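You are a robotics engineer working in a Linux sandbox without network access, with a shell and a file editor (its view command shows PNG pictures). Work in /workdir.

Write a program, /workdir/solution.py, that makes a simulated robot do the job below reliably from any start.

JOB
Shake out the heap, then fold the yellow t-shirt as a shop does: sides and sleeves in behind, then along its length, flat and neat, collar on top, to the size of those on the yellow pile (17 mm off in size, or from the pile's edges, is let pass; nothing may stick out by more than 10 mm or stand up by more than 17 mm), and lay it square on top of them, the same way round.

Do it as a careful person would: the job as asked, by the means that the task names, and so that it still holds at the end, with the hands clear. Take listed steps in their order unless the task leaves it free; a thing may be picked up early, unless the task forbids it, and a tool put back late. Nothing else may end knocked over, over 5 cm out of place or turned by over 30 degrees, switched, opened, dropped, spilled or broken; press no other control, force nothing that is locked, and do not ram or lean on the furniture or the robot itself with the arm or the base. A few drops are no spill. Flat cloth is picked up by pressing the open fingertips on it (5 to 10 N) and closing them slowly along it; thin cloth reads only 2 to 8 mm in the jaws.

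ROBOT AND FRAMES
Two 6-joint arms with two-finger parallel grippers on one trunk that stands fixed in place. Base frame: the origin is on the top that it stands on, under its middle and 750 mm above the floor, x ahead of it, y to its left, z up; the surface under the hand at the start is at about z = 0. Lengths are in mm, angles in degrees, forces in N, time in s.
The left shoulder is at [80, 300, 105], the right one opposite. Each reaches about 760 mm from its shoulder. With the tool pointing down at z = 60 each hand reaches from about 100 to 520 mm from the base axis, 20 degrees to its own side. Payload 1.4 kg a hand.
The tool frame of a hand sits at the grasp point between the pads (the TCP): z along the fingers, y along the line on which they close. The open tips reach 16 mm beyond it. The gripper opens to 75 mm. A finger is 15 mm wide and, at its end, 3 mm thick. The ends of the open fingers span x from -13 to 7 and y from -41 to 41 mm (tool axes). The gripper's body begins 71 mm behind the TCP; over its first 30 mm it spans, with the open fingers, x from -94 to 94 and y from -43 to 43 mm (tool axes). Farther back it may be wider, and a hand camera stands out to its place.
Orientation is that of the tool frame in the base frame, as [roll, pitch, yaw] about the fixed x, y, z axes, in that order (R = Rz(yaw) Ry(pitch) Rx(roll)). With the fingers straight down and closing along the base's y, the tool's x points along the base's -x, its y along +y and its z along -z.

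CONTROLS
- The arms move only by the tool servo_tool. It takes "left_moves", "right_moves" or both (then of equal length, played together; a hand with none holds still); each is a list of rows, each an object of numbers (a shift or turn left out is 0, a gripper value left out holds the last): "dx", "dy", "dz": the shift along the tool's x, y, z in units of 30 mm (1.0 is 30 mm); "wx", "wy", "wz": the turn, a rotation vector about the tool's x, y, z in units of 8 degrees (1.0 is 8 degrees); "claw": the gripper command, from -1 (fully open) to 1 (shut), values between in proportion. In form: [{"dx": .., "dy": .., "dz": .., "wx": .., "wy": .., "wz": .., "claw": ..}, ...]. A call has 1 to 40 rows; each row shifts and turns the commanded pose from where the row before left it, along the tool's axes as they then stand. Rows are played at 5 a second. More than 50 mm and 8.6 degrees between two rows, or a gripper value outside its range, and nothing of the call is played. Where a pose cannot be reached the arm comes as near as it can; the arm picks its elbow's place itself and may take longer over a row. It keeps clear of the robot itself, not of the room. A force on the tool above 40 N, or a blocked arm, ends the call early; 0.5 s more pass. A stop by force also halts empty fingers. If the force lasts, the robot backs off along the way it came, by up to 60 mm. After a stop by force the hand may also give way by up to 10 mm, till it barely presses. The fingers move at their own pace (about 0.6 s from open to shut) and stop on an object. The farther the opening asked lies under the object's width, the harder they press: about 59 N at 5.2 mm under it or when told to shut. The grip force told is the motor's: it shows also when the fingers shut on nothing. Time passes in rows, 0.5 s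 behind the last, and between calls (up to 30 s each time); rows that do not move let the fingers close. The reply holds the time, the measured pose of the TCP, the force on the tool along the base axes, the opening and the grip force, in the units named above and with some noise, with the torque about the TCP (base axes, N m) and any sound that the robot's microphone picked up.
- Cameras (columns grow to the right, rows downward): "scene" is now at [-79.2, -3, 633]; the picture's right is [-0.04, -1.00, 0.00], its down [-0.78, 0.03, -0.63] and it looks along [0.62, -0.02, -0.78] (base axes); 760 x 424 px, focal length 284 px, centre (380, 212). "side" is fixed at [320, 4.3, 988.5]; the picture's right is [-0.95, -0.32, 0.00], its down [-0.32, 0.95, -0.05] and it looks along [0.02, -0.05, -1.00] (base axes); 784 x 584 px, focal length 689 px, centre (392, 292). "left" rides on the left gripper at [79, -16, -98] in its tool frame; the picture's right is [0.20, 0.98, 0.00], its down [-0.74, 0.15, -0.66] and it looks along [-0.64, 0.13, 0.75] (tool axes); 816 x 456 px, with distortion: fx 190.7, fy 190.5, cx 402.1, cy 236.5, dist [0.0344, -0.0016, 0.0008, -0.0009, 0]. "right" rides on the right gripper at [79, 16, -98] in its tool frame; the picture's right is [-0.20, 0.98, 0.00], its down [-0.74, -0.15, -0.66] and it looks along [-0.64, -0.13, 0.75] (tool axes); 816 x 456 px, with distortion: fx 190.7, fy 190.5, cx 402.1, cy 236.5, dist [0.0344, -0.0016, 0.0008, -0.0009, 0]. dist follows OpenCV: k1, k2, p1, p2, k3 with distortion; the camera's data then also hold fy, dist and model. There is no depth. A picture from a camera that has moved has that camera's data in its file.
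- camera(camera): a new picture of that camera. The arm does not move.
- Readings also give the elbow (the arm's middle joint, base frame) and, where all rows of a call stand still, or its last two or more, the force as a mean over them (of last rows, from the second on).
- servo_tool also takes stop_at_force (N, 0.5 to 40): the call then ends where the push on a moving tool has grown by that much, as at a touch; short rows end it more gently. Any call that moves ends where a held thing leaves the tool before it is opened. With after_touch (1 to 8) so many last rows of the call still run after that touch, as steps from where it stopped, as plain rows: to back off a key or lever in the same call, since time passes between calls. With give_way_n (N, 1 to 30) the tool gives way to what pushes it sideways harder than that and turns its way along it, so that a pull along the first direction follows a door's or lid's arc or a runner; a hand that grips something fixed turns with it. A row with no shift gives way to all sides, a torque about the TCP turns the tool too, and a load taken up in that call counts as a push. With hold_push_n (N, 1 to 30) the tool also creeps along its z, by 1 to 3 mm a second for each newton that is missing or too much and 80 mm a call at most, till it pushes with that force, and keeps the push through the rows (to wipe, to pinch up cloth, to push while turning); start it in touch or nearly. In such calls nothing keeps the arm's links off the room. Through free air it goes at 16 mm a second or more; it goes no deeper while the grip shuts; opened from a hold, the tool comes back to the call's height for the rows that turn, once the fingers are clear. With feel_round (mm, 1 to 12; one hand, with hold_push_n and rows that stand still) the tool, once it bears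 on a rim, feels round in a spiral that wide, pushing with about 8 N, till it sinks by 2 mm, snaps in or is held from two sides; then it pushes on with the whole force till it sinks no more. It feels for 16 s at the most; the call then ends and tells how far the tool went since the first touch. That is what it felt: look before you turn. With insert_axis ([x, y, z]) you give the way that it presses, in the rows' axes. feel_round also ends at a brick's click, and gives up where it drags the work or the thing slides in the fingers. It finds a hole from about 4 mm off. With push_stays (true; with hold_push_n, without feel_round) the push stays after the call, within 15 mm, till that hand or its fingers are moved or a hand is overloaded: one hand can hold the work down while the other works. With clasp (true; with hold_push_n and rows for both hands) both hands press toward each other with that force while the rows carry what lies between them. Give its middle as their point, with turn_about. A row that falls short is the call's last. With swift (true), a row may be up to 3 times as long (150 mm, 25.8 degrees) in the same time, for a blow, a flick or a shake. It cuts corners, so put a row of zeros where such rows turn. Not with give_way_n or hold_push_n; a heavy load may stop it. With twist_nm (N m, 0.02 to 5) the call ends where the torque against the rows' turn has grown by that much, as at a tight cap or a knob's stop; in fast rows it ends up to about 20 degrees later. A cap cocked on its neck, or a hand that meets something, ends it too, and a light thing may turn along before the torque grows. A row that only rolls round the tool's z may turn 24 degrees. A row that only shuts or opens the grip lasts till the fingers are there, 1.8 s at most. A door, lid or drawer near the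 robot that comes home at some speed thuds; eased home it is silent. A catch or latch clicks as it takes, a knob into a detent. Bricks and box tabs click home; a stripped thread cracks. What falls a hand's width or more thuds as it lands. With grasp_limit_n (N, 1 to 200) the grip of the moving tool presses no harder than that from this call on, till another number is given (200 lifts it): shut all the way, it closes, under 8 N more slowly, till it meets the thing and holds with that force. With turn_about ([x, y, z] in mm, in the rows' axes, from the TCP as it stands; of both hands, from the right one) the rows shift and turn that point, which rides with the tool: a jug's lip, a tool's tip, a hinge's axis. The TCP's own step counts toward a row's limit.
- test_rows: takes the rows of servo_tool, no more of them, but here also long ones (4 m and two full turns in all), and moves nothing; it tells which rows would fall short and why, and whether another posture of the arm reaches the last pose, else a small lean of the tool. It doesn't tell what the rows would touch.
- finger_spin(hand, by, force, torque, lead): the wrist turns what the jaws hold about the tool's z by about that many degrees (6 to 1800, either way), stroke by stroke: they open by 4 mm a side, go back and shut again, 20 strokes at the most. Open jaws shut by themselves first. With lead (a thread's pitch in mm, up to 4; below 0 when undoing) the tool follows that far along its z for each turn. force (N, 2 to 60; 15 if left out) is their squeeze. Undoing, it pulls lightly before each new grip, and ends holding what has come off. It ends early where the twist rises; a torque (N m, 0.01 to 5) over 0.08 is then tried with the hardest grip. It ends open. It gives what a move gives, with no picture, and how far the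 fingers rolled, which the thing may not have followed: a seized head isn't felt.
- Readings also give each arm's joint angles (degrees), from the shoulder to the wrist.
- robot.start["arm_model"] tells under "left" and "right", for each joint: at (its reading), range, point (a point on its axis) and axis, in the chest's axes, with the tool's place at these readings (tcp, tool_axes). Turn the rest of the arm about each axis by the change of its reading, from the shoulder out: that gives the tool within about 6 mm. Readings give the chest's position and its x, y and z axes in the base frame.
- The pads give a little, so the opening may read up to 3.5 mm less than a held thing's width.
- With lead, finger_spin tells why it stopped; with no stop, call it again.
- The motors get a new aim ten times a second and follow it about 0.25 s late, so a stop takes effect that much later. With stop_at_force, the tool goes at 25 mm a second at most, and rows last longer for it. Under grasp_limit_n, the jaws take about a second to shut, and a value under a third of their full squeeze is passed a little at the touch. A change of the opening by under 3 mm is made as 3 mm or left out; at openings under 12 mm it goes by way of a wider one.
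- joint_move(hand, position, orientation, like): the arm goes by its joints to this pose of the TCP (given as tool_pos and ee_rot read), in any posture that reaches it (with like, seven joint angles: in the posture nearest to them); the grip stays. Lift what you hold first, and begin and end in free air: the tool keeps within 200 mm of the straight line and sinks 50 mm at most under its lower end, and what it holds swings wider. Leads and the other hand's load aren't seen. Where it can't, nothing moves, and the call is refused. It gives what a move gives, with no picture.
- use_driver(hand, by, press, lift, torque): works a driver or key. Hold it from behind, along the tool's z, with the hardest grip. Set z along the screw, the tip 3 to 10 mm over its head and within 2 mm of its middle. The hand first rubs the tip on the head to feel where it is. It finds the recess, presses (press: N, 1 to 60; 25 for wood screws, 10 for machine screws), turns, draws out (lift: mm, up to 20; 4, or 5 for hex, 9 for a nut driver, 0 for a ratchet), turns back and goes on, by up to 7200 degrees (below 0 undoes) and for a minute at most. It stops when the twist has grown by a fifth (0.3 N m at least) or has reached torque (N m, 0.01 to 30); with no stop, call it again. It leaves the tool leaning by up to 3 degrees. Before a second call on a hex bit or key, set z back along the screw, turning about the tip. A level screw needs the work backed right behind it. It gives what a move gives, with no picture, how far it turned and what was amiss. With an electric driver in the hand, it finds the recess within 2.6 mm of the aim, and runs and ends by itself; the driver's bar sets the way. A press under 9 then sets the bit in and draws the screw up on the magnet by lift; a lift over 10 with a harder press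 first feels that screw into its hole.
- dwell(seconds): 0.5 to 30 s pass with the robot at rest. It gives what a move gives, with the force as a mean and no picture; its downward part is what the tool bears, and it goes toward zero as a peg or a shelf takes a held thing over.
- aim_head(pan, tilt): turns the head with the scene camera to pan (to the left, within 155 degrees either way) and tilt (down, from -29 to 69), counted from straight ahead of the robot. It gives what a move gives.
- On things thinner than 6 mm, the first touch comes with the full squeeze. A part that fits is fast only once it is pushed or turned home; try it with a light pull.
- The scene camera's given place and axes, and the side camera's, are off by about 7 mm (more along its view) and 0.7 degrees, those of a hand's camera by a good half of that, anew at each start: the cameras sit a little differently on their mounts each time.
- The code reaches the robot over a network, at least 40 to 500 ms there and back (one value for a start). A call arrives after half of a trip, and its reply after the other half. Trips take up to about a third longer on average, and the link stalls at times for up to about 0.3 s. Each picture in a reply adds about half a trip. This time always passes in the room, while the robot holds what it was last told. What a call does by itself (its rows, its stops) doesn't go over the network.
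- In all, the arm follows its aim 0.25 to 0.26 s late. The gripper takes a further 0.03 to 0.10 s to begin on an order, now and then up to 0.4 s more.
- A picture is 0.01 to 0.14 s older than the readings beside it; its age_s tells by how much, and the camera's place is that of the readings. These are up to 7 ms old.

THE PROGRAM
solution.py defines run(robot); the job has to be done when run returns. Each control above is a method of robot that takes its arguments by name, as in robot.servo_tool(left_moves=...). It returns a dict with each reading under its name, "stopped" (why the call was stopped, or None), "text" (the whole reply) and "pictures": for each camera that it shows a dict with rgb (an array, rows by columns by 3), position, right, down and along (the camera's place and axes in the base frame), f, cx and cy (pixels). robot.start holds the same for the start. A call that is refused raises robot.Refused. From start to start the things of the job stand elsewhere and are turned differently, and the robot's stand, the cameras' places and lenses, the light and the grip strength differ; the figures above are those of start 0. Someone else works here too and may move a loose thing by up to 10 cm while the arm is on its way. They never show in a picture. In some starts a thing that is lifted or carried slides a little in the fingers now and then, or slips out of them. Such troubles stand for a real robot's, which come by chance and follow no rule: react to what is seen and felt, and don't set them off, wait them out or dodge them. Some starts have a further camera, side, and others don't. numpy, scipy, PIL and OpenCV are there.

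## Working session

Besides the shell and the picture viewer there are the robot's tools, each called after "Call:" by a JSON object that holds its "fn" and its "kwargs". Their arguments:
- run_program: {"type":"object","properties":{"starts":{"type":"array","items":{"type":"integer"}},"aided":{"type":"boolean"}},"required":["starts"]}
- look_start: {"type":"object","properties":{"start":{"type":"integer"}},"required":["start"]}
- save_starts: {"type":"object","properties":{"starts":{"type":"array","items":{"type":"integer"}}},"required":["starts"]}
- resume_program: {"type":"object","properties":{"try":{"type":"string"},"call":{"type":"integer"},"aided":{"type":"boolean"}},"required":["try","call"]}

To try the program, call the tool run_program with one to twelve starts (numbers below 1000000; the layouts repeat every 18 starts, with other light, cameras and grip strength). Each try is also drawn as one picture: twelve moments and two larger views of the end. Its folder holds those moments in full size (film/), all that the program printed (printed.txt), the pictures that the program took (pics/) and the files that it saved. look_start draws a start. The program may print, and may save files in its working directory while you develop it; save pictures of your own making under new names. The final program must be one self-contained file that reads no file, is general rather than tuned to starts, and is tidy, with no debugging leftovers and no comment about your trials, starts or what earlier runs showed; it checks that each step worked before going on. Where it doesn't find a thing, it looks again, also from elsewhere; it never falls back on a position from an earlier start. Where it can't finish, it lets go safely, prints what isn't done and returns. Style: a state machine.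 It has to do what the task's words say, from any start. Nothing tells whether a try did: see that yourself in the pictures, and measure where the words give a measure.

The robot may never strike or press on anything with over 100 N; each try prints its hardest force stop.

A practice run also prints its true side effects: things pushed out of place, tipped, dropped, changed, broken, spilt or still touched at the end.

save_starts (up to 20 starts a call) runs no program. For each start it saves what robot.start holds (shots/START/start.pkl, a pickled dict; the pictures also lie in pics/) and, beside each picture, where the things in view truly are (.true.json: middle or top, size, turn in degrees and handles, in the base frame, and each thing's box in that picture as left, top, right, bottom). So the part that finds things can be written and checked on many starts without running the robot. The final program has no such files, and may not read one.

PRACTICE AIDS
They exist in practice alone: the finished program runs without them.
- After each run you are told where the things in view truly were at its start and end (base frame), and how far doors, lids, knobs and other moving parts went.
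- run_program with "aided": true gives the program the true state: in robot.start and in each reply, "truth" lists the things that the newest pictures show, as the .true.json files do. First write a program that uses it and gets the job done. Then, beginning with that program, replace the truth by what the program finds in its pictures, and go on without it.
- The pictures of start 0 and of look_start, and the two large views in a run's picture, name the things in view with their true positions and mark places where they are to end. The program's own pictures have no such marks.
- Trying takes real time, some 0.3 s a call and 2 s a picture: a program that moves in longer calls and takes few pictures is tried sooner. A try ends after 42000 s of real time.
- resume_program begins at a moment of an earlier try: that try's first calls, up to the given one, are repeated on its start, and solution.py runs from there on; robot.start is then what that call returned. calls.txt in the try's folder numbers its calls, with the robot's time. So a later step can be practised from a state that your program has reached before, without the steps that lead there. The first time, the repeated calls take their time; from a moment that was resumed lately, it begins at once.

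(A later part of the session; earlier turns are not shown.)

```bash
cd /workdir && cat src/b_motion.py
```

```text
# ------------------------------------------------------------------ moving

OPEN_GAP = 75.0
EXTRA_LEAN = np.arange(-30.0, 116.0, 5.0)
EXTRA_TWIST = np.arange(-48.0, 49.0, 8.0)
SLACK_WANTED, GAP_WANTED = 7.0, 18.0
DETOURS = ((130.0, 20.0), (200.0, 60.0), (60.0, 110.0))


class Trouble(Exception):
    """A step did not work; the state machine looks afresh."""


class Goal:
    """Where a hand is to be at the end of a leg. What is None stays; a firm attitude is not to be bent."""

    def __init__(self, pos=None, att=None, gap=None, firm=False, by=(0.0, 0.0, 0.0)):
        self.pos, self.att, self.gap, self.firm, self.by = pos, att, gap, firm, by

    def pose_from(self, pos, att):
        return (pos if self.pos is None else self.pos) + self.by, att if self.att is None else self.att


class Leg:
    """A straight piece of a move, for one or both hands, at so many mm a row. A free leg may take a detour."""

    def __init__(self, goals, pace=46.0, rows=1, free=False):
        self.goals, self.pace, self.rows, self.free = goals, pace, rows, free


def radial(hand, pos):
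    return unit(np.asarray(pos)[..., :2] - shoulder(hand)[:2])


def rows_needed(track, pace):
    """For each step of a track, the share of a row that its shift or its turn takes."""
    frames = tool_frame(track[:, 3:5], track[:, 5])
    turns = np.linalg.norm(rotation_vector(np.swapaxes(frames[:-1], 1, 2) @ frames[1:]), axis=1)
    return np.maximum(np.linalg.norm(np.diff(track[:, :3], axis=0), axis=1) / pace, turns / 8.3)


class Arms:
    """Plans and plays moves in the base frame, and keeps track of the commanded poses."""

    def __init__(self, robot):
        self.robot = robot
        self.reading = robot.start
        self.pos, self.att = {}, {}
        self.gap = {hand: OPEN_GAP if self.opening(hand) > 20 else 0.0 for hand in HANDS}
        self.walls = []
        for hand in HANDS:
            self.adopt_reading(hand)

    def tcp(self, hand):
        return np.array(self.reading[hand + "_tool_pos"], float)

    def frame(self, hand):
        return Rotation.from_euler("xyz", self.reading[hand + "_ee_rot"], degrees=True).as_matrix()

    def opening(self, hand):
        return self.reading[hand + "_finger_gap"]

    def balls(self, hand):
        return solve_arm(hand, self.tcp(hand), self.frame(hand))[1]

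    def adopt_reading(self, hand):
        self.pos[hand], self.att[hand] = self.tcp(hand), attitude_of(self.frame(hand))

    def strain(self, hand, pos, frame, other=None):
        """How far poses fall short of the wanted room to the joint limits, the robot and the room; 0 is fine."""
        slack, balls = solve_arm(hand, pos, frame)
        gap = body_gap(hand, balls)
        if other is not None:
            gap = np.minimum(gap, ball_gap(balls, other))
        gap = np.minimum(gap, (balls[..., 3:, 2] - BALL_RADII[3:]).min(-1))
        for normal, offset in self.walls:
            gap = np.minimum(gap, (offset - balls[..., :2] @ normal - BALL_RADII).min(-1))
        return np.maximum(np.maximum((SLACK_WANTED - slack) / SLACK_WANTED, (GAP_WANTED - gap) / GAP_WANTED), 0)

    def leaned_clear(self, hand, pos, att, way):
        """The attitude with the least lean added in a direction that leaves the arm clear."""
        leans = np.arange(0, 120, 2.5)
        swings = att[:2] + leans[:, None] * way
        strain = self.strain(hand, pos, tool_frame(swings, np.full(len(leans), att[2])))
        return np.append(swings[np.argmin(strain + 2e-3 * leans)], att[2])

    def goal(self, hand, pos, heading=None, lean=0.0, gap=None, aside=0.0):
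        """A goal at which the hand leans along its heading, by default away from its shoulder, as far as it must."""
        heading = bearing(radial(hand, pos)) if heading is None else heading
        att = attitude(heading, lean) + at(aside * direction(heading + 90), 0.0)
        return Goal(pos, self.leaned_clear(hand, pos, att, direction(heading)), gap)

    def stance(self, wishes, play=45.0):
        """For hands that are to pinch at (place, heading): the nearest clear attitudes with level fingertips."""
        turns, leans = (a.ravel() for a in np.meshgrid(np.linspace(-play, play, 19), np.arange(-10.0, 51.0, 5.0)))
        options = []
        for hand, (xy, heading) in wishes.items():
            atts = np.array([attitude(heading + turn, lean) for turn, lean in zip(turns, leans)])
            frames = tool_frame(atts[:, :2], atts[:, 2])
            strain = np.max([self.strain(hand, at(xy, z), frames) for z in (TIP, 55.0)], 0)
            cost = 12 * strain + 12 * strain ** 2 + (turns / 30) ** 2 + (leans / 30) ** 2
            best = np.argsort(cost)[:70]
            options.append((atts[best], cost[best], solve_arm(hand, at(xy, TIP), frames[best])[1]))
        if len(options) == 1:
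            return dict(zip(wishes, options[0][0]))
        (atts, cost, balls), (other_atts, other_cost, other_balls) = options
        crowding = np.maximum(1.4 - ball_gap(balls[:, None], other_balls) / GAP_WANTED, 0)
        total = cost[:, None] + other_cost + 12 * crowding + 12 * crowding ** 2
        first, second = np.unravel_index(total.argmin(), total.shape)
        return dict(zip(wishes, (atts[first], other_atts[second])))

    def sample(self, legs, start):
        """Cuts legs into short steps: for each hand the positions, the attitudes wished and their firmness."""
        hands = [hand for hand in HANDS if any(hand in leg.goals for leg in legs)]
        track = {hand: [np.concatenate([*start[hand], [1.0]])] for hand in hands}
        ends = []
        for leg in legs:
            last, new = {hand: track[hand][-1] for hand in hands}, {}
            for hand in hands:
                goal = leg.goals.get(hand, Goal(firm=last[hand][6] > 0))
                new[hand] = np.concatenate([*goal.pose_from(last[hand][:3], last[hand][3:6]), [float(goal.firm)]])
                if not goal.firm:
                    new[hand][3:6] = self.leaned_clear(hand, new[hand][:3], new[hand][3:6], radial(hand, new[hand]))
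                was, now = (bearing(radial(hand, row[:3])) for row in (last[hand], new[hand]))
                new[hand][5] = last[hand][5] + wrap(now - was) + wrap(new[hand][5] - now) - wrap(last[hand][5] - was)
            steps = int(max(max(np.linalg.norm(new[hand][:3] - last[hand][:3]) / 14,
                                np.linalg.norm(new[hand][3:6] - last[hand][3:6]) / 7) for hand in hands)) + 1
            for hand in hands:
                rows = np.linspace(last[hand], new[hand], steps + 1)[1:]
                rows[:-1, 6] = min(last[hand][6], new[hand][6]) if len(ends) else 0.0
                track[hand].extend(rows)
            ends.append(len(track[hands[0]]) - 1)
        return {hand: np.array(rows) for hand, rows in track.items()}, ends

    def ease(self, hand, track, other):
        """Leans and twists the hand along a track, as little as will keep the arm clear."""
        pos, att = track[:, :3], track[:, 3:6]
        if self.strain(hand, pos, tool_frame(att[:, :2], att[:, 2]), other)[1:].max() == 0:
            return att
        out = radial(hand, pos)
        swing = att[:, None, None, :2] + EXTRA_LEAN[:, None, None] * out[:, None, None, :]
        frames = tool_frame(swing, att[:, None, None, 2] + EXTRA_TWIST).astype(np.float32)
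        strain = self.strain(hand, pos[:, None, None, :], frames, None if other is None else other[:, None, None])
        bent = (EXTRA_LEAN[:, None] / 40) ** 2 + (EXTRA_TWIST / 25) ** 2
        cost = 40 * strain + 60 * strain ** 2 + bent * (1 + 3000 * track[:, 6, None, None])
        total, moves = cost[0] + 1e6 * bent, []
        shifts = [(i, j) for i in (0, -1, 1) for j in (0, -1, 1)]
        for step_cost in cost[1:]:
            padded = np.pad(total, 1, constant_values=1e12)
            options = np.stack([padded[1 + i:1 + i + bent.shape[0], 1 + j:1 + j + bent.shape[1]]
                                + 0.3 * (abs(i) + abs(j)) for i, j in shifts])
            moves.append(options.argmin(0))
            total = options.min(0) + step_cost
        cells = [np.array(np.unravel_index(total.argmin(), total.shape))]
        for move in moves[::-1]:
            cells.append(cells[-1] + shifts[move[tuple(cells[-1])]])
        cells = np.array(cells[::-1])
        extra = np.stack([EXTRA_LEAN[cells[:, 0]], EXTRA_TWIST[cells[:, 1]]], -1)
        loose = np.flatnonzero(track[:-1, 6] == 0)
        extra[loose] = (extra[loose - 1] + 2 * extra[loose] + extra[loose + 1]) / 4
        return att + np.column_stack([extra[:, :1] * out, extra[:, 1]])

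    def plan(self, legs, start=None):
        """Returns the tracks of the hands that move, the steps at which the legs end, and the worst strain."""
        start = start or {hand: (self.pos[hand], self.att[hand]) for hand in HANDS}
        tracks, ends = self.sample(legs, start)

        def arm_along(hand):
            if hand not in tracks:
                pos, att = start[hand]
                return np.repeat(solve_arm(hand, pos, tool_frame(att[:2], att[2]))[1][None], ends[-1] + 1, 0)
            track = tracks[hand]
            return solve_arm(hand, track[:, :3], tool_frame(track[:, 3:5], track[:, 5]))[1]

        for order, hand in enumerate(tracks):
            other = None if order == 0 and len(tracks) == 2 else arm_along(OTHER[hand])
            tracks[hand][:, 3:6] = self.ease(hand, tracks[hand], other)
        worst = 0.0
        for hand, track in tracks.items():
            strain = self.strain(hand, track[:, :3], tool_frame(track[:, 3:5], track[:, 5]), arm_along(OTHER[hand]))
            worst = max(worst, float(np.where(strain > strain[0], strain, np.minimum(strain, 0.9))[1:].max()))
        return tracks, ends, worst

    def with_detours(self, legs, ahead, above):
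        """The legs with a waypoint put into each free one, ahead of and above its end that is nearer the arm's base."""
        places, result = {hand: (self.pos[hand], self.att[hand]) for hand in HANDS}, []
        for leg in legs:
            ends = {hand: goal.pose_from(*places[hand]) for hand, goal in leg.goals.items()}
            if leg.free:
                nearer = {hand: min(places[hand], end, key=lambda pose: np.linalg.norm(pose[0] - shoulder(hand)))
                          for hand, end in ends.items()}
                result.append(Leg({hand: Goal(pos + [ahead, 0, above], att) for hand, (pos, att) in nearer.items()}))
            result.append(leg)
            places.update(ends)
        return result

    def move(self, legs, **options):
        tracks, ends, strain = self.plan(legs)
        direct = legs
        for detour in DETOURS if any(leg.free for leg in legs) else ():
            if strain > 0.6:
                longer = self.with_detours(direct, *detour)
                plan = self.plan(longer)
                if plan[2] < strain:
                    legs, (tracks, ends, strain) = longer, plan
        if strain > 1.3:
            raise Trouble("no clear way for the arm")
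        rows = {hand: [] for hand in tracks}
        first = 0
        for leg, last in zip(legs, ends):
            effort = np.max([rows_needed(track[first:last + 1], leg.pace) for track in tracks.values()], 0)
            clock = np.concatenate([[0], np.cumsum(effort + 1e-6)])
            count = max(leg.rows, int(np.ceil(clock[-1] - 1e-3)))
            for hand, track in tracks.items():
                goal = leg.goals.get(hand, Goal())
                gaps = np.linspace(self.gap[hand], self.gap[hand] if goal.gap is None else goal.gap, count + 1)[1:]
                for moment, gap in zip(np.linspace(0, clock[-1], count + 1)[1:], gaps):
                    pose = np.array([np.interp(moment, clock, track[first:last + 1, k]) for k in range(6)])
                    rows[hand].append(self.row_to(hand, pose[:3], pose[3:], gap))
            first = last
        self.play(rows, **options)

    def row_to(self, hand, pos, att, gap):
        frame = tool_frame(self.att[hand][:2], self.att[hand][2])
        shift = frame.T @ (pos - self.pos[hand]) / 30.0
        turn = rotation_vector(frame.T @ tool_frame(att[:2], att[2])) / 8.0
        self.pos[hand], self.att[hand], self.gap[hand] = pos, att, gap
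        values = [*shift, *turn, 1.0 - 2.0 * gap / OPEN_GAP]
        return {key: float(value) for key, value in zip(("dx", "dy", "dz", "wx", "wy", "wz", "claw"), values)}

    def play(self, rows, **options):
        count = len(next(iter(rows.values())))
        for first in range(0, count, 40):
            moves = {hand + "_moves": part[first:first + 40] for hand, part in rows.items()}
            self.reading = self.robot.servo_tool(**moves, **options)
            if self.reading["stopped"]:
                break
        pressing = {hand: self.pos[hand][2] < self.tcp(hand)[2] and self.pos[hand][2] < 70 for hand in rows}
        astray = [hand for hand in rows
                  if np.linalg.norm(self.tcp(hand) - self.pos[hand]) > (45 if pressing[hand] else 28)]
        if self.reading["stopped"] or astray:
            for hand in rows:
                self.adopt_reading(hand)
                self.gap[hand] = self.opening(hand) if self.opening(hand) > 18 else 0.0
            raise Trouble("a move ended short of its goal")
```

```bash
cd /workdir && cat src/c_vision.py
```

```text
# ------------------------------------------------------------------ seeing

PILE_TOP, RIM_TOP, TRAY_MARGIN = 46.0, 22.0, 25.0


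class Frame:
    """A place on the table with a heading: u runs along the heading, v to its left."""

    def __init__(self, origin, heading=0.0):
        self.origin, self.heading = np.array(origin[:2], float), float(heading)

    def place(self, uv):
        return self.origin + np.asarray(uv, float) @ turn2(self.heading).T

    def local(self, xy):
        return (np.asarray(xy, float)[..., :2] - self.origin) @ turn2(self.heading)

    def point(self, u, v, z):
        return at(self.place([u, v]), z)

    def moved(self, u, v, turn=0.0):
        return Frame(self.place([u, v]), self.heading + turn)

    def box(self, half_length, half_width):
        return self.place(np.array([[1, 1], [1, -1], [-1, -1], [-1, 1]]) * [half_length, half_width])


def raster(first, second, step):
    return np.stack(np.meshgrid(np.arange(*first, step), np.arange(*second, step), indexing="ij"), -1)


def raised(xy, z):
    return np.concatenate([xy, np.broadcast_to(z, xy.shape[:-1])[..., None]], -1)


def pieces(mask, least=1):
    """The connected pieces of a mask, the largest first."""
    labels, _ = ndimage.label(mask)
    sizes = np.bincount(labels.ravel())[1:]
    return [labels == k + 1 for k in np.argsort(-sizes)[:8] if sizes[k] >= least]


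class View:
    """A picture, sorted by colour into yellow cloth (with its print), wood and dark things."""

    def __init__(self, picture):
        self.picture = picture
        self.position = np.array(picture["position"], float)
        self.axes = np.array([picture["right"], picture["down"], picture["along"]], float)
        rgb = cv2.GaussianBlur(picture["rgb"][..., :3].astype(np.float32), (0, 0), 0.7) + 6
        warmth, redness = np.log(rgb[..., 0] / rgb[..., 2]), np.log(rgb[..., 0] / rgb[..., 1])
        self.light = rgb.mean(-1)
        vivid = warmth[warmth > 0.85]
        level = np.clip(np.median(vivid) - 0.33, 0.6, 0.9) if vivid.size > 300 else 0.72
        yellow = ndimage.binary_opening((warmth > level) & (redness < 0.6 * warmth), np.ones((2, 2)))
        self.wood = (warmth > level - 0.55) & (warmth < level - 0.1) & (redness < 0.3 * warmth + 0.04)
        self.dark = (warmth < level - 0.45) & (self.light < 0.8 * np.median(self.light[self.wood | yellow]))
        self.ink = ((warmth < level - 1.15) | (redness > np.maximum(0.6, 0.75 * warmth))) & (self.light > 20)
        holes, _ = ndimage.label(ndimage.binary_fill_holes(yellow) & ~yellow)
        self.print = np.isin(holes, np.setdiff1d(holes[self.ink], 0))
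        self.cloth = yellow | self.print

    def pixels(self, points):
        p = self.picture
        x, y, z = np.moveaxis((points - self.position) @ self.axes.T, -1, 0)
        x, y = x / np.maximum(z, 1e-3), y / np.maximum(z, 1e-3)
        k1, k2, p1, p2, k3 = p["dist"] if p.get("dist") is not None else np.zeros(5)
        r2 = np.minimum(x * x + y * y, 9.0)
        scale = 1 + r2 * (k1 + r2 * (k2 + r2 * k3))
        u = p["cx"] + p["f"] * (x * scale + 2 * p1 * x * y + p2 * (r2 + 2 * x * x))
        v = p["cy"] + (p.get("fy") or p["f"]) * (y * scale + p1 * (r2 + 2 * y * y) + 2 * p2 * x * y)
        return np.where((z > 1)[..., None], np.clip(np.stack([u, v], -1) - 0.5, -9e3, 9e3), -9e3).astype(np.float32)

    def sample(self, image, points):
        pixels = self.pixels(points).reshape(len(points), -1, 2)
        return cv2.remap(image.astype(np.float32), pixels, None, cv2.INTER_LINEAR).reshape(points.shape[:-1])

    def shows(self, mask, points):
        return self.sample(mask, points) > 0.5

    def covers(self, points):
        return self.shows(np.ones_like(self.light), points)

    def ignore(self, points):
        """Takes no cloth from the part of the picture that these points span."""
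        if ((points - self.position) @ self.axes[2]).min() > 20:
            spanned = np.zeros(self.light.shape, np.uint8)
            cv2.fillConvexPoly(spanned, cv2.convexHull(np.round(self.pixels(points)).astype(np.int32)), 1)
            self.cloth, self.print = self.cloth & (spanned == 0), self.print & (spanned == 0)


class Shape:
    """A silhouette as a mask on a raster, with ways to measure its outline."""

    def __init__(self, mask, grid, marked=None):
        self.mask, self.grid = mask, grid
        self.step = grid[1, 0, 0] - grid[0, 0, 0]
        self.points = grid[mask]
        self.area = len(self.points) * self.step ** 2
        self.marks = grid[mask & marked] if marked is not None else grid[:0, 0]
        self.print_area = len(self.marks) * self.step ** 2

    def extent(self, axis):
        return self.points[:, axis].min(), self.points[:, axis].max()

    def tip(self, way, depth=4.0):
        """The point that lies farthest in a direction."""
        along = self.points @ unit(way)
        outer = self.points[along > along.max() - depth]
        middle = outer[np.argmin(np.linalg.norm(outer - np.median(outer, 0), axis=1))]
        return middle + (along.max() - middle @ unit(way)) * unit(way)

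    def core(self):
        """The middle of the part that lies deepest inside."""
        depth = ndimage.distance_transform_edt(np.pad(self.mask, 1))[1:-1, 1:-1]
        return self.grid[pieces(depth > 0.6 * depth.max())[0]].mean(0)

    def inward(self, point, reach=45.0):
        """The direction from a point of the outline into the cloth near it."""
        return unit(self.points[np.linalg.norm(self.points - point, axis=1) < reach].mean(0) - point)

    def border(self, axis, sign, low, high):
        """The outermost points along an axis, for the stretch of the other axis from low to high."""
        mask, grid = (self.mask, self.grid) if axis == 1 else (self.mask.T, self.grid.swapaxes(0, 1))
        mask, grid = (mask[:, ::-1], grid[:, ::-1]) if sign > 0 else (mask, grid)
        lines = np.flatnonzero(mask.any(1) & (grid[:, 0, 1 - axis] >= low) & (grid[:, 0, 1 - axis] <= high))
        if len(lines) < 3:
            raise Trouble("an edge is not where it was expected")
        return grid[lines, mask[lines].argmax(1)] + sign * self.step / 2 * np.eye(2)[axis]

    def edge(self, axis, sign, low, high):
        """A straight edge: its place at the middle of the stretch, and its slope."""
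        points = self.border(axis, sign, low, high)
        along, across = points[:, 1 - axis] - (low + high) / 2, points[:, axis]
        half = len(points) // 2
        slope = np.median((across[-half:] - across[:half]) / (along[-half:] - along[:half]))
        return float(np.median(across - slope * along)), float(slope)


class Drape(Shape):
    """The silhouette of cloth that hangs from a height, as v and z."""

    def __init__(self, mask, grid, marked, top):
        super().__init__(mask, grid, marked)
        self.top = top

    def depths(self, places):
        return np.array([self.top - self.points[abs(self.points[:, 0] - v) < 8, 1].min(initial=self.top) for v in places])


def lying(view, frame, u_range, v_range, heights=(4.0,), step=2.0):
    """The largest piece of cloth in a part of a frame; of a thick thing, what shows at all the heights."""
    grid = raster(u_range, v_range, step)
    mask = np.all([view.shows(view.cloth, raised(frame.place(grid), z)) for z in heights], 0)
    found = pieces(mask, 3000 / step ** 2)
    if not found:
        raise Trouble("no cloth is seen on the table")
    return Shape(found[0], grid, view.shows(view.print, raised(frame.place(grid), max(heights))))


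def hanging(view, frame, v_range, top):
    """The cloth that hangs in the upright plane u = 0 of a frame, as v and height."""
    grid = raster(v_range, (-40.0, top), 3.0)
    points = raised(frame.place(grid[..., :1] * [0, 1]), grid[..., 1])
    found = [piece for piece in pieces(view.shows(view.cloth, points), 400) if grid[piece][:, 1].max() > top - 90]
    if not found:
        raise Trouble("no cloth hangs from the hand")
    return Drape(found[0], grid, view.shows(view.print, points), top)


def table_edges(views):
    """The four edges of the table top, each as its outward normal and its distance from the origin."""
    grid = raster((-900.0, 900.0), (-900.0, 900.0), 6.0)
    radius, floor = np.linalg.norm(grid, axis=-1), raised(grid, 0.0)
    seen = np.any([view.covers(floor) for view in views], 0) & (radius < 900)
    wood = ndimage.binary_opening(np.any([view.shows(view.wood, floor) for view in views], 0) & seen, np.ones((5, 5)))
    top = np.any([piece & (radius[piece].min() < 480) for piece in pieces(wood, 300)] + [radius < 20], 0)
    rim = top & ~ndimage.binary_erosion(top) & ndimage.binary_erosion(seen, iterations=3)
    if rim.sum() < 100:
        raise Trouble("the table top is not seen")

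    def edge_along(heading):
        inner, outer = np.percentile(grid[top][::5] @ direction(heading), [93, 100])
        counts, bins = np.histogram(grid[rim] @ direction(heading), np.arange(inner, outer + 16, 4))
        counts = np.convolve(counts, [1, 1, 1], "same")
        return counts.max(), bins[counts.argmax()] + 5 if counts.max() > 25 else outer

    heading = max(np.arange(-60.0, 30.0), key=lambda angle: sum(edge_along(angle + 90 * k)[0] ** 2 for k in range(4)))
    return [(direction(heading + 90 * k), float(edge_along(heading + 90 * k)[1])) for k in range(4)]


class Folded:
    """A folded shirt: its frame (at its middle, heading from the collar to the fold), length and width."""

    def __init__(self, view, frame, heights):
        for _ in range(3):
            shape = lying(view, frame, (-170, 170), (-150, 150), heights, 1.5)
            (near, far), (right, left) = shape.extent(0), shape.extent(1)
            middle = (left + right) / 2
            sides = [shape.edge(1, sign, 0.7 * near + 0.3 * far, 0.1 * near + 0.9 * far) for sign in (1, -1)]
            fold = shape.edge(0, 1, middle - 0.33 * (left - right), middle + 0.33 * (left - right))
            self.length, self.width = fold[0] - near, sides[0][0] - sides[1][0]
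            turn = np.degrees(np.arctan((sides[0][1] + sides[1][1] - fold[1]) / 3))
            frame = frame.moved((fold[0] + near) / 2, (sides[0][0] + sides[1][0]) / 2, turn)
        self.frame, self.shape = frame, shape


class Spread:
    """A shirt that lies with its hem toward the robot: its frame (at the hem's middle), length and half width."""

    def __init__(self, view, frame, height=4.0):
        for _ in range(3):
            shape = lying(view, frame, (-70, 520), (-290, 290), (height,))
            hem = shape.edge(0, -1, -55, 55)[0]
            (left, left_slope), (right, right_slope) = (shape.edge(1, sign, hem + 40, hem + 220) for sign in (1, -1))
            self.length, self.half = shape.extent(0)[1] - hem, (left - right) / 2
            turn = np.degrees(np.arctan((left_slope + right_slope) / 2))
            frame = frame.moved(hem + 130, (left + right) / 2, turn).moved(-130, 0)
        self.frame, self.shape = frame, lying(view, frame, (-70, 520), (-290, 290), (height,))


def pile_guess(view):
    """The rough frame of the yellow pile: the piece of cloth with a print on it and a dark tray round it."""
    grid = raster((0.0, 760.0), (-760.0, 760.0), 4.0)
    cloth = view.shows(view.cloth, raised(grid, PILE_TOP - 4)) & view.shows(view.cloth, raised(grid, RIM_TOP))
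    dark, marked = view.shows(view.dark, raised(grid, RIM_TOP)), view.shows(view.print, raised(grid, PILE_TOP))
    for piece in pieces(cloth, 25000 / 16):
        away = ndimage.distance_transform_edt(~piece) * 4
        if dark[(away > 6) & (away < 18)].mean() > 0.3 and (piece & marked).sum() > 80:
            middle, _, angle = cv2.minAreaRect(grid[piece].astype(np.float32))
            fold_way = bearing(grid[piece & marked].mean(0) - middle)
            return Frame(middle, fold_way + wrap(4 * (angle - fold_way)) / 4)
    return None
```

```bash
cd /workdir && cat src/d_skills.py
```

```text
# ------------------------------------------------------------------ skills

PRESSED, RIM_LEAN = 1.0, 16.0


class Spot:
    """A place to pinch, as the head's camera sees it, with the hand's attitude and opening."""

    def __init__(self, xy, att, gap):
        self.xy, self.att, self.gap = np.asarray(xy, float), att, gap


class Skills:
    """Looking, pinching, shaking, laying down and sliding the tray."""

    def __init__(self, robot):
        self.robot, self.arms = robot, Arms(robot)
        self.head = None
        self.work = Frame((0, 0))
        self.edges = []
        self.pile = self.pile_size = self.home = None
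        self.offset = {hand: np.zeros(2) for hand in HANDS}

    # Looking

    def picture(self, camera):
        return View(self.robot.camera(camera=camera)["pictures"][camera])

    def look(self, pan, tilt):
        if self.head != (round(pan), tilt):
            self.head = (round(pan), tilt)
            self.arms.reading = self.robot.aim_head(pan=self.head[0], tilt=tilt)
        return self.picture("scene")

    def look_at_shirt(self, tilt=57, aside=0):
        view = self.look(bearing(self.work.place([400, 0])) + aside, tilt)
        corners = self.pile.box(*self.pile_size / 2 + 12)
        view.ignore(np.concatenate([raised(corners, 0.0), raised(corners, PILE_TOP)]))
        return view

    def look_at_hanging(self, hands):
        middle = np.mean([self.arms.tcp(hand) for hand in hands], 0)
        return hanging(self.look_at_shirt(45), Frame(middle, self.work.heading), (-240.0, 240.0), middle[2])

    def room_on_table(self, xy):
        return min(offset - np.max(np.asarray(xy) @ normal) for normal, offset in self.edges)

    def behind_fingers(self, hand, view, points):
        frame, tcp = self.arms.frame(hand), self.arms.tcp(hand)
        eye, rays = (view.position - tcp) @ frame, (points - view.position) @ frame
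        crossing = eye + rays * ((7.0 - eye[0]) / np.minimum(rays[..., 0], -1e-3))[..., None]
        out, back = abs(crossing[..., 1]) - self.arms.opening(hand) / 2, TIP - crossing[..., 2]
        return (back > -7) & (out < 9 + 0.8 * back) & ((out > -7 - 0.1 * back) | (back > 50))

    def match(self, hand, scene, xy, z):
        """Matches the cloth round a place in the hand's picture to the head's, and keeps the offset between them."""
        view, step, reach = self.picture(hand), 1.5, 22
        wide = raster(*[(-(40 + reach) * step, (40.5 + reach) * step)] * 2, step)
        near, shifts = wide[reach:-reach, reach:-reach], wide[40:-40, 40:-40]
        points = raised(xy + self.offset[hand] + near, z)
        weight = np.exp(-(near ** 2).sum(-1) / (2 * 33.0 ** 2))
        weight *= view.covers(points) & ~self.behind_fingers(hand, view, points)
        seen = (2 * view.sample(view.cloth, points) - 1) * weight / max(weight.sum(), 1.0)
        expected = 2 * scene.sample(scene.cloth, raised(xy + wide, z)) - 1
        score = cv2.matchTemplate(expected.astype(np.float32), seen.astype(np.float32), cv2.TM_CCORR)
        best = np.unravel_index(np.argmax(score - 0.05 * (shifts ** 2).sum(-1) / 20.0 ** 2), score.shape)
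        if score[best] < 0.6 or abs(shifts[best]).max() > (reach - 1) * step:
            raise Trouble("the cloth is no longer where it was seen")
        self.offset[hand] = self.offset[hand] - shifts[best]

    # Handling cloth

    def rest(self, hands=HANDS, high=False):
        x, z = (270.0, 400.0) if high else (330.0, 230.0)
        return Leg({hand: self.arms.goal(hand, np.array([x, SIDE[hand] * 320, z]), lean=30) for hand in hands}, free=True)

    def shifted(self, hands, by, gap=None):
        return {hand: Goal(by=by, gap=gap) for hand in hands}

    def abreast(self, u, half, z, lean):
        return Leg({hand: self.arms.goal(hand, self.work.point(u, SIDE[hand] * half, z), lean=lean) for hand in HANDS})

    def along_hem(self, u, half, z, lean, twist=90.0, **pace):
        """A leg for hands that hold the hem flat between their pads."""
        heading = self.work.heading
        return Leg({hand: Goal(self.work.point(u, SIDE[hand] * half, z), attitude(heading - SIDE[hand] * twist, lean, heading))
                    for hand in HANDS}, **pace)

    def over(self, spots, z, gap=None, **pace):
        return Leg({hand: Goal(at(spot.xy + self.offset[hand], z), spot.att, spot.gap if gap is None else gap, True)
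                    for hand, spot in spots.items()}, **pace)

    def sight(self, spots, scene, hover, level):
        """Brings the hands over their spots and has their cameras check them."""
        self.arms.move([Leg({hand: Goal(at(spot.xy + self.offset[hand], hover + 45), spot.att, spot.gap)
                             for hand, spot in spots.items()}, free=True), self.over(spots, hover)])
        for hand, spot in spots.items():
            self.match(hand, scene, spot.xy, level)

    def pinch(self, spots, scene, hover=48.0, level=4.0):
        self.sight(spots, scene, hover, level)
        self.arms.move([self.over(spots, hover - 18, pace=22), self.over(spots, PRESSED, pace=15),
                        self.over(spots, PRESSED, gap=0.0, rows=2)])
        self.check_grip(spots)

    def take(self, find_spots, **options):
        """Looks, pinches the spots that find_spots gives for the picture, and tries anew if that fails."""
        for tries_left in (2, 1, 0):
            scene = self.look_at_shirt()
            spots = find_spots(scene)
            try:
                self.pinch(spots, scene, **options)
                return spots
            except Trouble:
                if not tries_left:
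                    raise
                self.arms.move(self.release(spots) + [self.rest(spots)])

    def spots(self, frame, wishes, gap, play=45.0):
        """The spots for hands that are to pinch at (u, v, heading) of a frame."""
        places = {hand: frame.place(wish[:2]) for hand, wish in wishes.items()}
        atts = self.arms.stance({hand: (places[hand] + self.offset[hand], frame.heading + wish[2])
                                 for hand, wish in wishes.items()}, play)
        return {hand: Spot(places[hand], atts[hand], gap) for hand in wishes}

    def tip_spot(self, hand, shape, way):
        """The spot at which the fingers straddle the tip of the cloth that points farthest in a direction."""
        tip = shape.tip(way)
        inward = shape.inward(tip)
        straight = bearing(radial(hand, self.work.place(tip))) - self.work.heading
        heading = straight + np.clip(wrap(2 * (bearing(inward) - straight)) / 2, -45, 45)
        return self.spots(self.work, {hand: (*(tip + 14 * inward), heading)}, 42.0)

    def arc(self, hand, end, bow):
        """The legs that turn a pinched edge over, on a bow from where it lies to the end."""
        start = at(self.arms.pos[hand], TIP)
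        height = bow * np.linalg.norm(end[:2] - start[:2]) / 2
        return [Leg({hand: Goal(start + (end - start) * (1 - np.cos(angle)) / 2 + height * np.sin(angle) * UP)}, pace=34)
                for angle in np.radians([25, 55, 90, 125, 155, 180])]

    def check_grip(self, hands):
        if min(self.arms.opening(hand) for hand in hands) < 0.7:
            raise Trouble("the fingers hold nothing")

    def release(self, hands, gap=30.0, rise=65.0, away=(0.0, 0.0)):
        return [Leg({hand: Goal(gap=gap) for hand in hands}), Leg({hand: Goal(by=at(away, rise)) for hand in hands})]

    def shake(self, hands, stroke=100.0, times=2):
        arms = self.arms
        tops = {hand: arms.pos[hand].copy() for hand in hands}
        arms.play({hand: [arms.row_to(hand, tops[hand] - drop * UP, arms.att[hand], 0.0)
                          for drop in (stroke, 0.0) * times] for hand in hands}, swift=True)
        self.check_grip(hands)

    def tauten(self, limit, step=20.0):
        """Parts the hands till the cloth between them pulls; returns half of its span."""
        def half(place):
            return (self.work.local(place("left"))[1] - self.work.local(place("right"))[1]) / 2

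        def part(by):
            way = at(direction(self.work.heading + 90), 0.0)
            self.arms.move([Leg({hand: Goal(self.arms.pos[hand] + SIDE[hand] * by * way) for hand in HANDS})])

        while half(self.arms.pos.get) - half(self.arms.tcp) < 7 and half(self.arms.pos.get) < limit:
            part(step)
        strain = half(self.arms.pos.get) - half(self.arms.tcp)
        if strain > 13:
            part(7 - strain)
        self.check_grip(HANDS)
        return half(self.arms.tcp)

    def let_go(self):
        """Lowers what is held to the middle of the table, opens the hands and withdraws them."""
        arms = self.arms
        aloft = [hand for hand in HANDS if arms.gap[hand] == 0 and arms.opening(hand) > 0.7 and arms.pos[hand][2] > 110]
        idle = [hand for hand in HANDS if hand not in aloft]
        steps = [lambda: self.release(idle) + [self.rest(idle)]] * bool(idle)
        if aloft:
            spread = 130.0 * (len(aloft) - 1)
            steps.append(lambda: [Leg({hand: arms.goal(hand, self.work.point(330, SIDE[hand] * spread, 150), lean=20)
                                       for hand in aloft})])
            steps.append(lambda: self.release(aloft) + [self.rest(aloft)])
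        for legs in steps:
            try:
                arms.move(legs(), grasp_limit_n=200)
            except Trouble:
                arms.move([Leg({hand: Goal(gap=40.0) for hand in idle or aloft})])

    # The tray

    def find_pile(self):
        """Finds the bare pile: where it was last, or else anywhere on the table."""
        self.arms.move([self.rest(high=True)])
        pans = [] if self.pile is None else [bearing(self.pile.origin + [80, 0])]
        for pan in pans + [-35, 0, 35, -70, 70]:
            view = self.look(pan, 54)
            guess = pile_guess(view)
            if guess is not None and view.covers(raised(guess.box(150, 125), RIM_TOP)).all():
                found = Folded(view, guess, (PILE_TOP - 6, RIM_TOP))
                self.pile = found.frame
                return view, found
        raise Trouble("the yellow pile is not seen")

    def rim_goal(self, pile, z, out=0.0, gap=None):
        place = pile.point(0, -self.pile_size[1] / 2 - TRAY_MARGIN - out, z)
        att = self.arms.goal("right", at(place, max(z, 70)), pile.heading, aside=RIM_LEAN).att
        return {"right": Goal(place, att, gap, z < 70)}

    def slide_tray(self, target):
        """Takes the tray by the middle of its right rim and slides it till the pile is at the target."""
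        arms, pile = self.arms, Frame(self.pile.origin + self.offset["right"], self.pile.heading)
        arms.move([Leg(self.rim_goal(pile, 150, 10, 22.0)), Leg(self.rim_goal(pile, 66, 6))])
        view = self.picture("right")
        rim = pile.moved(0, -self.pile_size[1] / 2 - TRAY_MARGIN)
        grid = raster((-90.0, 0.0), (-45.0, 45.0), 1.0)
        tray = pieces(view.shows(view.dark, raised(rim.place(grid), RIM_TOP)), 300)
        across = np.percentile(Shape(tray[0], grid).border(1, -1, -90, 0)[:, 1], 70) if tray else -np.inf
        if across < -40:
            raise Trouble("the tray's rim is not where it was seen")
        pile = pile.moved(0, across + 2)
        target = Frame(target.origin + pile.origin - self.pile.origin, target.heading)
        for aside in (0.0, -6.0, 6.0):
            arms.move([Leg(self.rim_goal(pile, 50, 6 + aside)), Leg(self.rim_goal(pile, 25, 6 + aside), pace=9)])
            if arms.tcp("right")[2] < 33:
                pile, target = pile.moved(0, -aside), target.moved(0, -aside)
                break
            arms.move([Leg(self.shifted(["right"], 28 * UP))])
        else:
            raise Trouble("the fingers do not get down round the tray's rim")
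        arms.move([Leg(self.rim_goal(pile, 25, 0, 0.0), rows=2)], grasp_limit_n=25)
        self.check_grip(["right"])
        self.home = self.home or self.pile
        arms.move([Leg(self.rim_goal(target, 26), pace=18)])
        arms.move([Leg(self.rim_goal(target, 26, 2, 16.0)), Leg(self.rim_goal(target, 60, 10), pace=20),
                   Leg(self.rim_goal(target, 150, 20))], grasp_limit_n=200)
        self.pile = Frame(target.origin - pile.origin + self.pile.origin, target.heading)
```

```bash
cd /workdir && cat src/e_job.py
```

```text
# ------------------------------------------------------------------ the job

PARKED, BESIDE = (310.0, -395.0), (395.0, -220.0)
TIME_LIMIT = 1500.0


class Spoilt(Trouble):
    """The shirt does not lie as a state needs it; it has to be shaken out anew."""


class Job(Skills):
    """The state machine. A state looks, checks what it finds, acts, and returns the next state."""

    def __init__(self, robot):
        super().__init__(robot)
        self.holder, self.holds_end, self.trades = "left", False, 0
        self.half_span, self.drape = 0.0, None
        self.hem, self.hem_way = None, 1.0
        self.shirt = None
        self.sides_open = []

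    def survey(self):
        self.edges = table_edges([self.look(pan, 52) for pan in (45, 0, -45)])
        self.arms.walls = [edge for edge in self.edges if abs(wrap(bearing(edge[0]) - 150)) < 90]
        return self.park_tray

    def park_tray(self):
        """Slides the tray out of the room that the spread shirt needs."""
        found = self.find_pile()[1]
        self.pile_size = np.array([found.length + 9, found.width])
        if self.work.local(self.pile.box(*self.pile_size / 2 + TRAY_MARGIN))[:, 1].max() < -228:
            return self.grab_heap
        self.slide_tray(self.work.moved(*PARKED))
        return self.park_tray

    # Shaking out

    def find_heap(self):
        for aside in (15, -25, 55):
            try:
                return lying(self.look_at_shirt(54, aside), Frame((0, 0)), (80, 640), (-480, 640), (55.0,), 4.0).core()
            except Trouble:
                continue
        raise Trouble("the heap is not seen")

    def grab_heap(self):
        arms = self.arms
        arms.move([self.rest(high=True)])
        place = self.find_heap()
        hand = "left" if place[1] > -130 else "right"
        arms.move([Leg({hand: arms.goal(hand, at(place, 230.0), lean=20, gap=OPEN_GAP)})])
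        place = place + lying(self.picture(hand), Frame(place), (-190, 190), (-190, 190), (55.0,), 4.0).core()
        for z in (76.0, 40.0, PRESSED):
            arms.move([Leg({hand: arms.goal(hand, at(place, z + 70), lean=12, gap=OPEN_GAP)}),
                       Leg({hand: arms.goal(hand, at(place, z), lean=10)}, pace=30), Leg({hand: Goal(gap=0.0)}, rows=4)])
            if arms.opening(hand) > 0.7:
                self.holder, self.holds_end = hand, False
                return self.hang
        raise Trouble("the fingers got no hold of the heap")

    def hang(self):
        """Hangs the shirt from one hand, shakes it, trails its lowest end on the table and takes that."""
        arms, hand = self.arms, self.holder
        side, other = SIDE[hand], OTHER[hand]

        def holding(u, v, z, lean):
            return {hand: arms.goal(hand, self.work.point(u, side * v, z), lean=lean)}

        arms.move([Leg(self.shifted([hand], 60 * UP)), Leg({**holding(330, 40, 220, 40), **self.rest([other]).goals}),
                   Leg(holding(320, 45, 535, 85))])
        self.shake([hand])
        length = np.clip(arms.tcp(hand)[2] - self.look_at_hanging([hand]).extent(1)[0], 240, 520)
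        arms.move([Leg(holding(330, -50, length + 5, 70)), Leg(holding(330, 205, length - 140, 50))])
        self.take(lambda scene: self.tip_spot(other, lying(scene, self.work, (120, 560), (-300, 300)), (0, -side)))
        self.holder = other
        if self.holds_end:
            self.trades = 0
            return self.stretch
        arms.move([Leg({hand: Goal(gap=OPEN_GAP)}, rows=2)])
        self.holds_end = True
        return self.hang

    def stretch(self):
        """Pulls the shirt taut between the hands, shakes it, and tells from its outline by what it hangs."""
        low = [hand for hand in HANDS if self.arms.pos[hand][2] < 40]
        self.arms.move([Leg(self.shifted(low, 70 * UP)), self.abreast(380, 130, 240, 40), self.abreast(400, 130, 490, 75)])
        self.half_span = self.tauten(255)
        self.shake(HANDS)
        self.drape = self.look_at_hanging(HANDS)
        depths = self.drape.depths(np.arange(-100, 101, 40))
        if self.half_span < 172 and min(depths) > 355:
            return self.set_down_hem
        if min(depths) > 255 and np.ptp(depths) < 55:
            return self.lay_hem_far
        self.trades += 1
        if self.trades > 5:
            raise Spoilt("the shirt does not come open")
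        return self.trade

    def trade(self):
        """Lays the shirt out; the hand with the older grip lets go and takes the far tip on the other's side."""
        arms, keeper, other = self.arms, self.holder, OTHER[self.holder]
        side, half = SIDE[keeper], self.half_span
        v, z = self.drape.tip((0.3 * side, -1))
        depth = np.clip(self.drape.top - z, 200, 440)
        shift = np.clip(side * v - 10, 0, 130)

        def hands_at(u, near, far, z, lean):
            return Leg({hand: arms.goal(hand, self.work.point(u, SIDE[hand] * v, z), lean=lean)
                        for hand, v in ((keeper, near), (other, min(far, 215)))})

        end = max(690 - depth - 200, 215)
        arms.move([hands_at(450, half - shift, half + shift, depth + 25, 65),
                   hands_at(end, min(max(half - shift, 135), 215), half, max(depth - 255, 50), 40)]
                  + self.release([other], 45) + [self.rest([other])])
        self.take(lambda scene: self.tip_spot(other, lying(scene, self.work, (end + 50, 600), (-250, 250)), (1, 0.3 * side)))
        self.holder = other
        return self.stretch

    def lay_hem_far(self):
        """Lays the shirt, which hangs by its sleeves, on the table with its hem away from the robot."""
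        half, depth = self.half_span + 2, np.median(self.drape.depths(np.arange(-100, 101, 40)))
        self.arms.move([self.abreast(480, half, depth + 25, 60), self.abreast(480, half, depth - 10, 55),
                        self.abreast(240, half, depth - 255, 10), self.abreast(215, half, 35, 0)]
                       + self.release(HANDS, 40, 90) + [self.rest()])
        self.hem, self.hem_way = self.work.moved(450, 0), 1.0
        return self.take_hem

    def set_down_hem(self):
        """Sets the hem down to take it anew: as it is if the print faces the robot, else turned for the hands to swap."""
        arms, half = self.arms, self.half_span

        def hands_at(u, v, z, turn, lean):
            frame = self.work.moved(u, v, turn)
            return Leg({hand: arms.goal(hand, frame.point(0, SIDE[hand] * half, z), lean=lean) for hand in HANDS})

        if self.drape.print_area > 2500:
            legs = [hands_at(440, 0, 420, 0, 65), hands_at(390, 0, 200, 0, 35), hands_at(225, 0, 35, 0, 0)]
            self.hem = self.work.moved(215, 0)
        else:
            legs = [hands_at(380, 30, 450, -45, 75), hands_at(370, 90, 380, -80, 65), hands_at(360, 110, 190, -90, 40),
                    hands_at(320, -20, 40, -102, 5)]
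            self.hem = self.work.moved(318, -30, 78)
        arms.move(legs + self.release(HANDS, 40, 80) + [self.rest()])
        self.hem_way = -1.0
        return self.take_hem

    def hem_corners(self, scene):
        """The spots on the hem, just inside its corners, at which the fingers close across it."""
        way, frame = self.hem_way, self.hem
        shape = lying(scene, frame, (-130, 130), (-240, 240))
        left, right = (shape.tip((1.4 * way, side)) for side in (1, -1))
        turn = bearing(left - right) - 90
        if not 255 < np.linalg.norm(left - right) < 355 or abs(turn) > 32:
            raise Spoilt("the hem does not lie open")
        frame = frame.moved(*(left + right) / 2, turn)
        shape = lying(scene, frame, (-90, 90), (-220, 220))
        wishes = {}
        for hand in HANDS:
            side = SIDE[hand]
            v = shape.edge(1, side, *sorted([-10 * way, -36 * way]))[0]
            u = shape.edge(0, way, *sorted([v - 30 * side, v - 6 * side]))[0]
            wishes[hand] = (u - 5 * way, v - 13 * side, -90 * side)
        self.half_span = (wishes["left"][1] - wishes["right"][1]) / 2
        return self.spots(frame, wishes, 34.0)

    def take_hem(self):
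        """Shakes the shirt by the corners of its hem."""
        self.take(self.hem_corners)
        half = self.half_span = self.half_span + 4
        self.arms.move([Leg(self.shifted(HANDS, 70 * UP)), self.along_hem(380, half - 8, 240, 45),
                        self.along_hem(420, half, 490, 82)])
        self.shake(HANDS)
        self.drape = self.look_at_hanging(HANDS)
        if min(self.drape.depths(np.arange(-100, 101, 40))) < 340:
            self.trades += 1
            return self.stretch
        return self.spread if self.drape.print_area > 2500 else self.set_down_hem

    def spread(self):
        """Draws the shirt out over the table's edge, so that it lies face down with its hem toward the robot."""
        half = self.half_span
        self.arms.move([self.along_hem(590, half, 460, 80), self.along_hem(590, half, 440, 78, rows=3),
                        self.along_hem(240, half, 118, 20, 62), self.along_hem(122, half - 2, 24, 20, 48, pace=30)]
                       + self.release(HANDS, 24, 70) + [self.rest()])
        self.hem, self.hem_way = self.work.moved(115, 0), -1.0
        return self.check_spread

    def check_spread(self):
        shirt = Spread(self.look_at_shirt(), self.hem)
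        sleeves = [SIDE[hand] * shirt.shape.tip((0, SIDE[hand]))[1] for hand in HANDS]
        if shirt.shape.print_area > 1500:
            raise Spoilt("the shirt lies face up")
        if shirt.half < 142 or min(sleeves) < shirt.half + 12 or abs(wrap(shirt.frame.heading - self.work.heading)) > 12:
            return self.take_hem
        self.shirt, self.sides_open = shirt.frame, list(HANDS)
        return self.fold_hem_corner

    # Folding

    def turn_in(self, hand, find_edge, bite, half_width, bow, z):
        """Pinches a side edge and turns it over, so that the fold comes to lie at the half width."""
        side, gap = SIDE[hand], 30.0

        def spots(scene):
            u, v = find_edge(lying(scene, self.shirt, (-40, 500), (-290, 290)), side)
            return self.spots(self.shirt, {hand: (u, v - side * (bite - gap / 2), 0.0)}, gap, 20.0)

        u, v = self.shirt.local(self.take(spots)[hand].xy)
        end = self.shirt.place([u, 2 * side * half_width - (v - side * gap / 2)]) + self.offset[hand]
        legs = self.arc(hand, at(end, z), bow)
        legs[-1].goals[hand].att = self.arms.att[hand] + at(18 * side * direction(self.shirt.heading + 90), 0.0)
        self.arms.move(legs)
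        self.check_grip([hand])
        self.arms.move(self.release([hand], 22, 60, -16 * side * direction(self.shirt.heading + 90)) + [self.rest([hand])])

    def fold_hem_corner(self):
        def corner(shape, side):
            return 35.0, shape.edge(1, side, 20, 50)[0]

        self.turn_in(self.sides_open[0], corner, 21.0, self.pile_size[1] / 2 - 24, 1.0, 27.0)
        return self.fold_sleeve

    def fold_sleeve(self):
        def cuff(shape, side):
            border = shape.border(1, side, 220, 440)
            outer = border[side * border[:, 1] > (side * border[:, 1]).max() - 32]
            return outer[len(outer) // 2]

        self.turn_in(self.sides_open[0], cuff, 23.0, self.pile_size[1] / 2 - 10, 0.9, 30.0)
        self.sides_open.pop(0)
        return self.fold_hem_corner if self.sides_open else self.fold_length

    def fold_length(self):
        """Takes the hem by its middle, where the sides overlap, and lays it on the shoulders."""
        hand, strips = "left", []

        def hem_middle(scene):
            strip = Spread(scene, self.shirt, 8.0)
            strips.append(strip)
            if strip.half > self.pile_size[1] / 2 + 15:
                raise Spoilt("the sides are not folded in")
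            return self.spots(strip.frame, {hand: (10.0, 0.0, -90.0)}, 40.0, 15.0)

        self.take(hem_middle, level=8.0)
        strip, frame = strips[-1], strips[-1].frame
        on_table = self.room_on_table(frame.place([strip.length, 0])) > 8
        length = strip.length if on_table else 2 * self.pile_size[0] - 6
        end = 2 * (length - self.pile_size[0] - 4) - 34

        def carried(u, z, lean):
            return Leg({hand: Goal(at(frame.place([u, 0]) + self.offset[hand], z),
                                   attitude(frame.heading - 90, lean))}, pace=35)

        self.arms.move([carried(25, 50, 10), carried(end / 2 - 5, 180, 20), carried(end / 2 + 35, 180, 20),
                        carried(end - 15, 60, 20), carried(end, 38, 20)])
        self.check_grip([hand])
        self.arms.move(self.release([hand], 26, 60) + [self.rest()])
        self.shirt = frame.moved(length - self.pile_size[0] / 2, 0, 180)
        return self.check_folded

    def check_folded(self):
        bundle = Folded(self.look_at_shirt(), self.shirt, (4.0, 16.0))
        self.shirt = bundle.frame
        return self.fetch_tray

    # Stacking

    def fetch_tray(self):
        """Slides the tray next to the folded shirt, where both hands reach the pile."""
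        self.find_pile()
        edge = self.work.local(self.shirt.box(*self.pile_size / 2))[:, 1].min()
        target = self.work.moved(BESIDE[0], min(BESIDE[1], edge - 18 - TRAY_MARGIN - self.pile_size[1] / 2))
        if np.linalg.norm(self.pile.origin - target.origin) < 28 and abs(wrap(self.pile.heading - target.heading)) < 8:
            return self.stack
        self.slide_tray(target)
        return self.fetch_tray

    def stack(self):
        """Lifts the shirt by its fold, sets its collar on the pile's, and lays it over, face up."""
        arms = self.arms
        scene, pile = self.find_pile()
        leans = {"left": 34.0, "right": 22.0}
        fold = pile.length / 2

        def hands_at(u, z, lean, **pace):
            return Leg({hand: Goal(at(pile.frame.place([u, grips[hand]]) + offsets[hand], z),
                                   attitude(pile.frame.heading - 90 * SIDE[hand], leans[hand] + lean)) for hand in HANDS}, **pace)

        self.sight({hand: Spot(pile.frame.place([fold - 15, 70 * SIDE[hand]]),
                               attitude(pile.frame.heading - 90 * SIDE[hand], leans[hand]), 48.0) for hand in HANDS},
                   scene, PILE_TOP + 55, PILE_TOP - 8)
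        offsets = dict(self.offset)
        arms.move([Leg(self.shifted(HANDS, 70 * UP)), self.rest()])
        grips = {}

        def fold_ends(scene):
            bundle = Folded(scene, self.shirt, (4.0, 16.0))
            self.shirt = bundle.frame
            frame = bundle.frame.moved(bundle.length / 2, 0, 180)
            grips.update({hand: SIDE[hand] * (bundle.width / 2 - 10) for hand in HANDS})
            return {hand: Spot(frame.place([13, grips[hand]]), attitude(frame.heading - 90 * SIDE[hand], leans[hand]), 48.0)
                    for hand in HANDS}

        self.take(fold_ends, hover=62.0, level=10.0)
        frame = self.shirt.moved(0, 0, 180)

        def lifted(u, z, lean, pace):
            return Leg({hand: Goal(at(frame.place([u, grips[hand]]) + self.offset[hand], z),
                                   attitude(frame.heading - 90 * SIDE[hand], leans[hand] + lean)) for hand in HANDS}, pace=pace)

        arms.move([lifted(-90, 50, 0, 25), lifted(-20, 170, 12, 35), lifted(-40, 310, 22, 35), hands_at(-115, 320, 22, pace=30)])
        self.check_grip(HANDS)
        arms.move([hands_at(-125, 285, 20, pace=25), hands_at(-85, 245, 12, pace=30), hands_at(fold - 52, 106, 2, pace=30),
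                   hands_at(fold - 32, 81, 0, pace=15)])
        self.check_grip(HANDS)
        arms.move(self.release(HANDS, 30, 70) + [self.rest(high=True)])
        return self.check_stack

    def check_stack(self):
        self.look(bearing(self.pile.origin + [80, 0]), 54)
        return self.return_tray

    def return_tray(self):
        if self.home is not None:
            self.slide_tray(self.home)
        self.arms.move([self.rest(high=True)])
        return None

    # Running

    def recover(self, state, trouble, failures):
        print(f"{state.__name__}: {trouble}")
        self.let_go()
        in_the_air = (self.hang, self.stretch, self.trade, self.lay_hem_far, self.set_down_hem, self.take_hem, self.spread)
        if isinstance(trouble, Spoilt) or state in in_the_air or failures % 3 == 0:
            return self.park_tray
        return state

    def run(self):
        state, failures = self.survey, {}
        while state is not None and self.arms.reading["t"] < TIME_LIMIT:
            try:
                state = self.step(state)
            except (Trouble, self.robot.Refused) as trouble:
                failures[state] = failures.get(state, 0) + 1
                state = self.recover(state, trouble, failures[state])

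    def step(self, state):
        return state()
```

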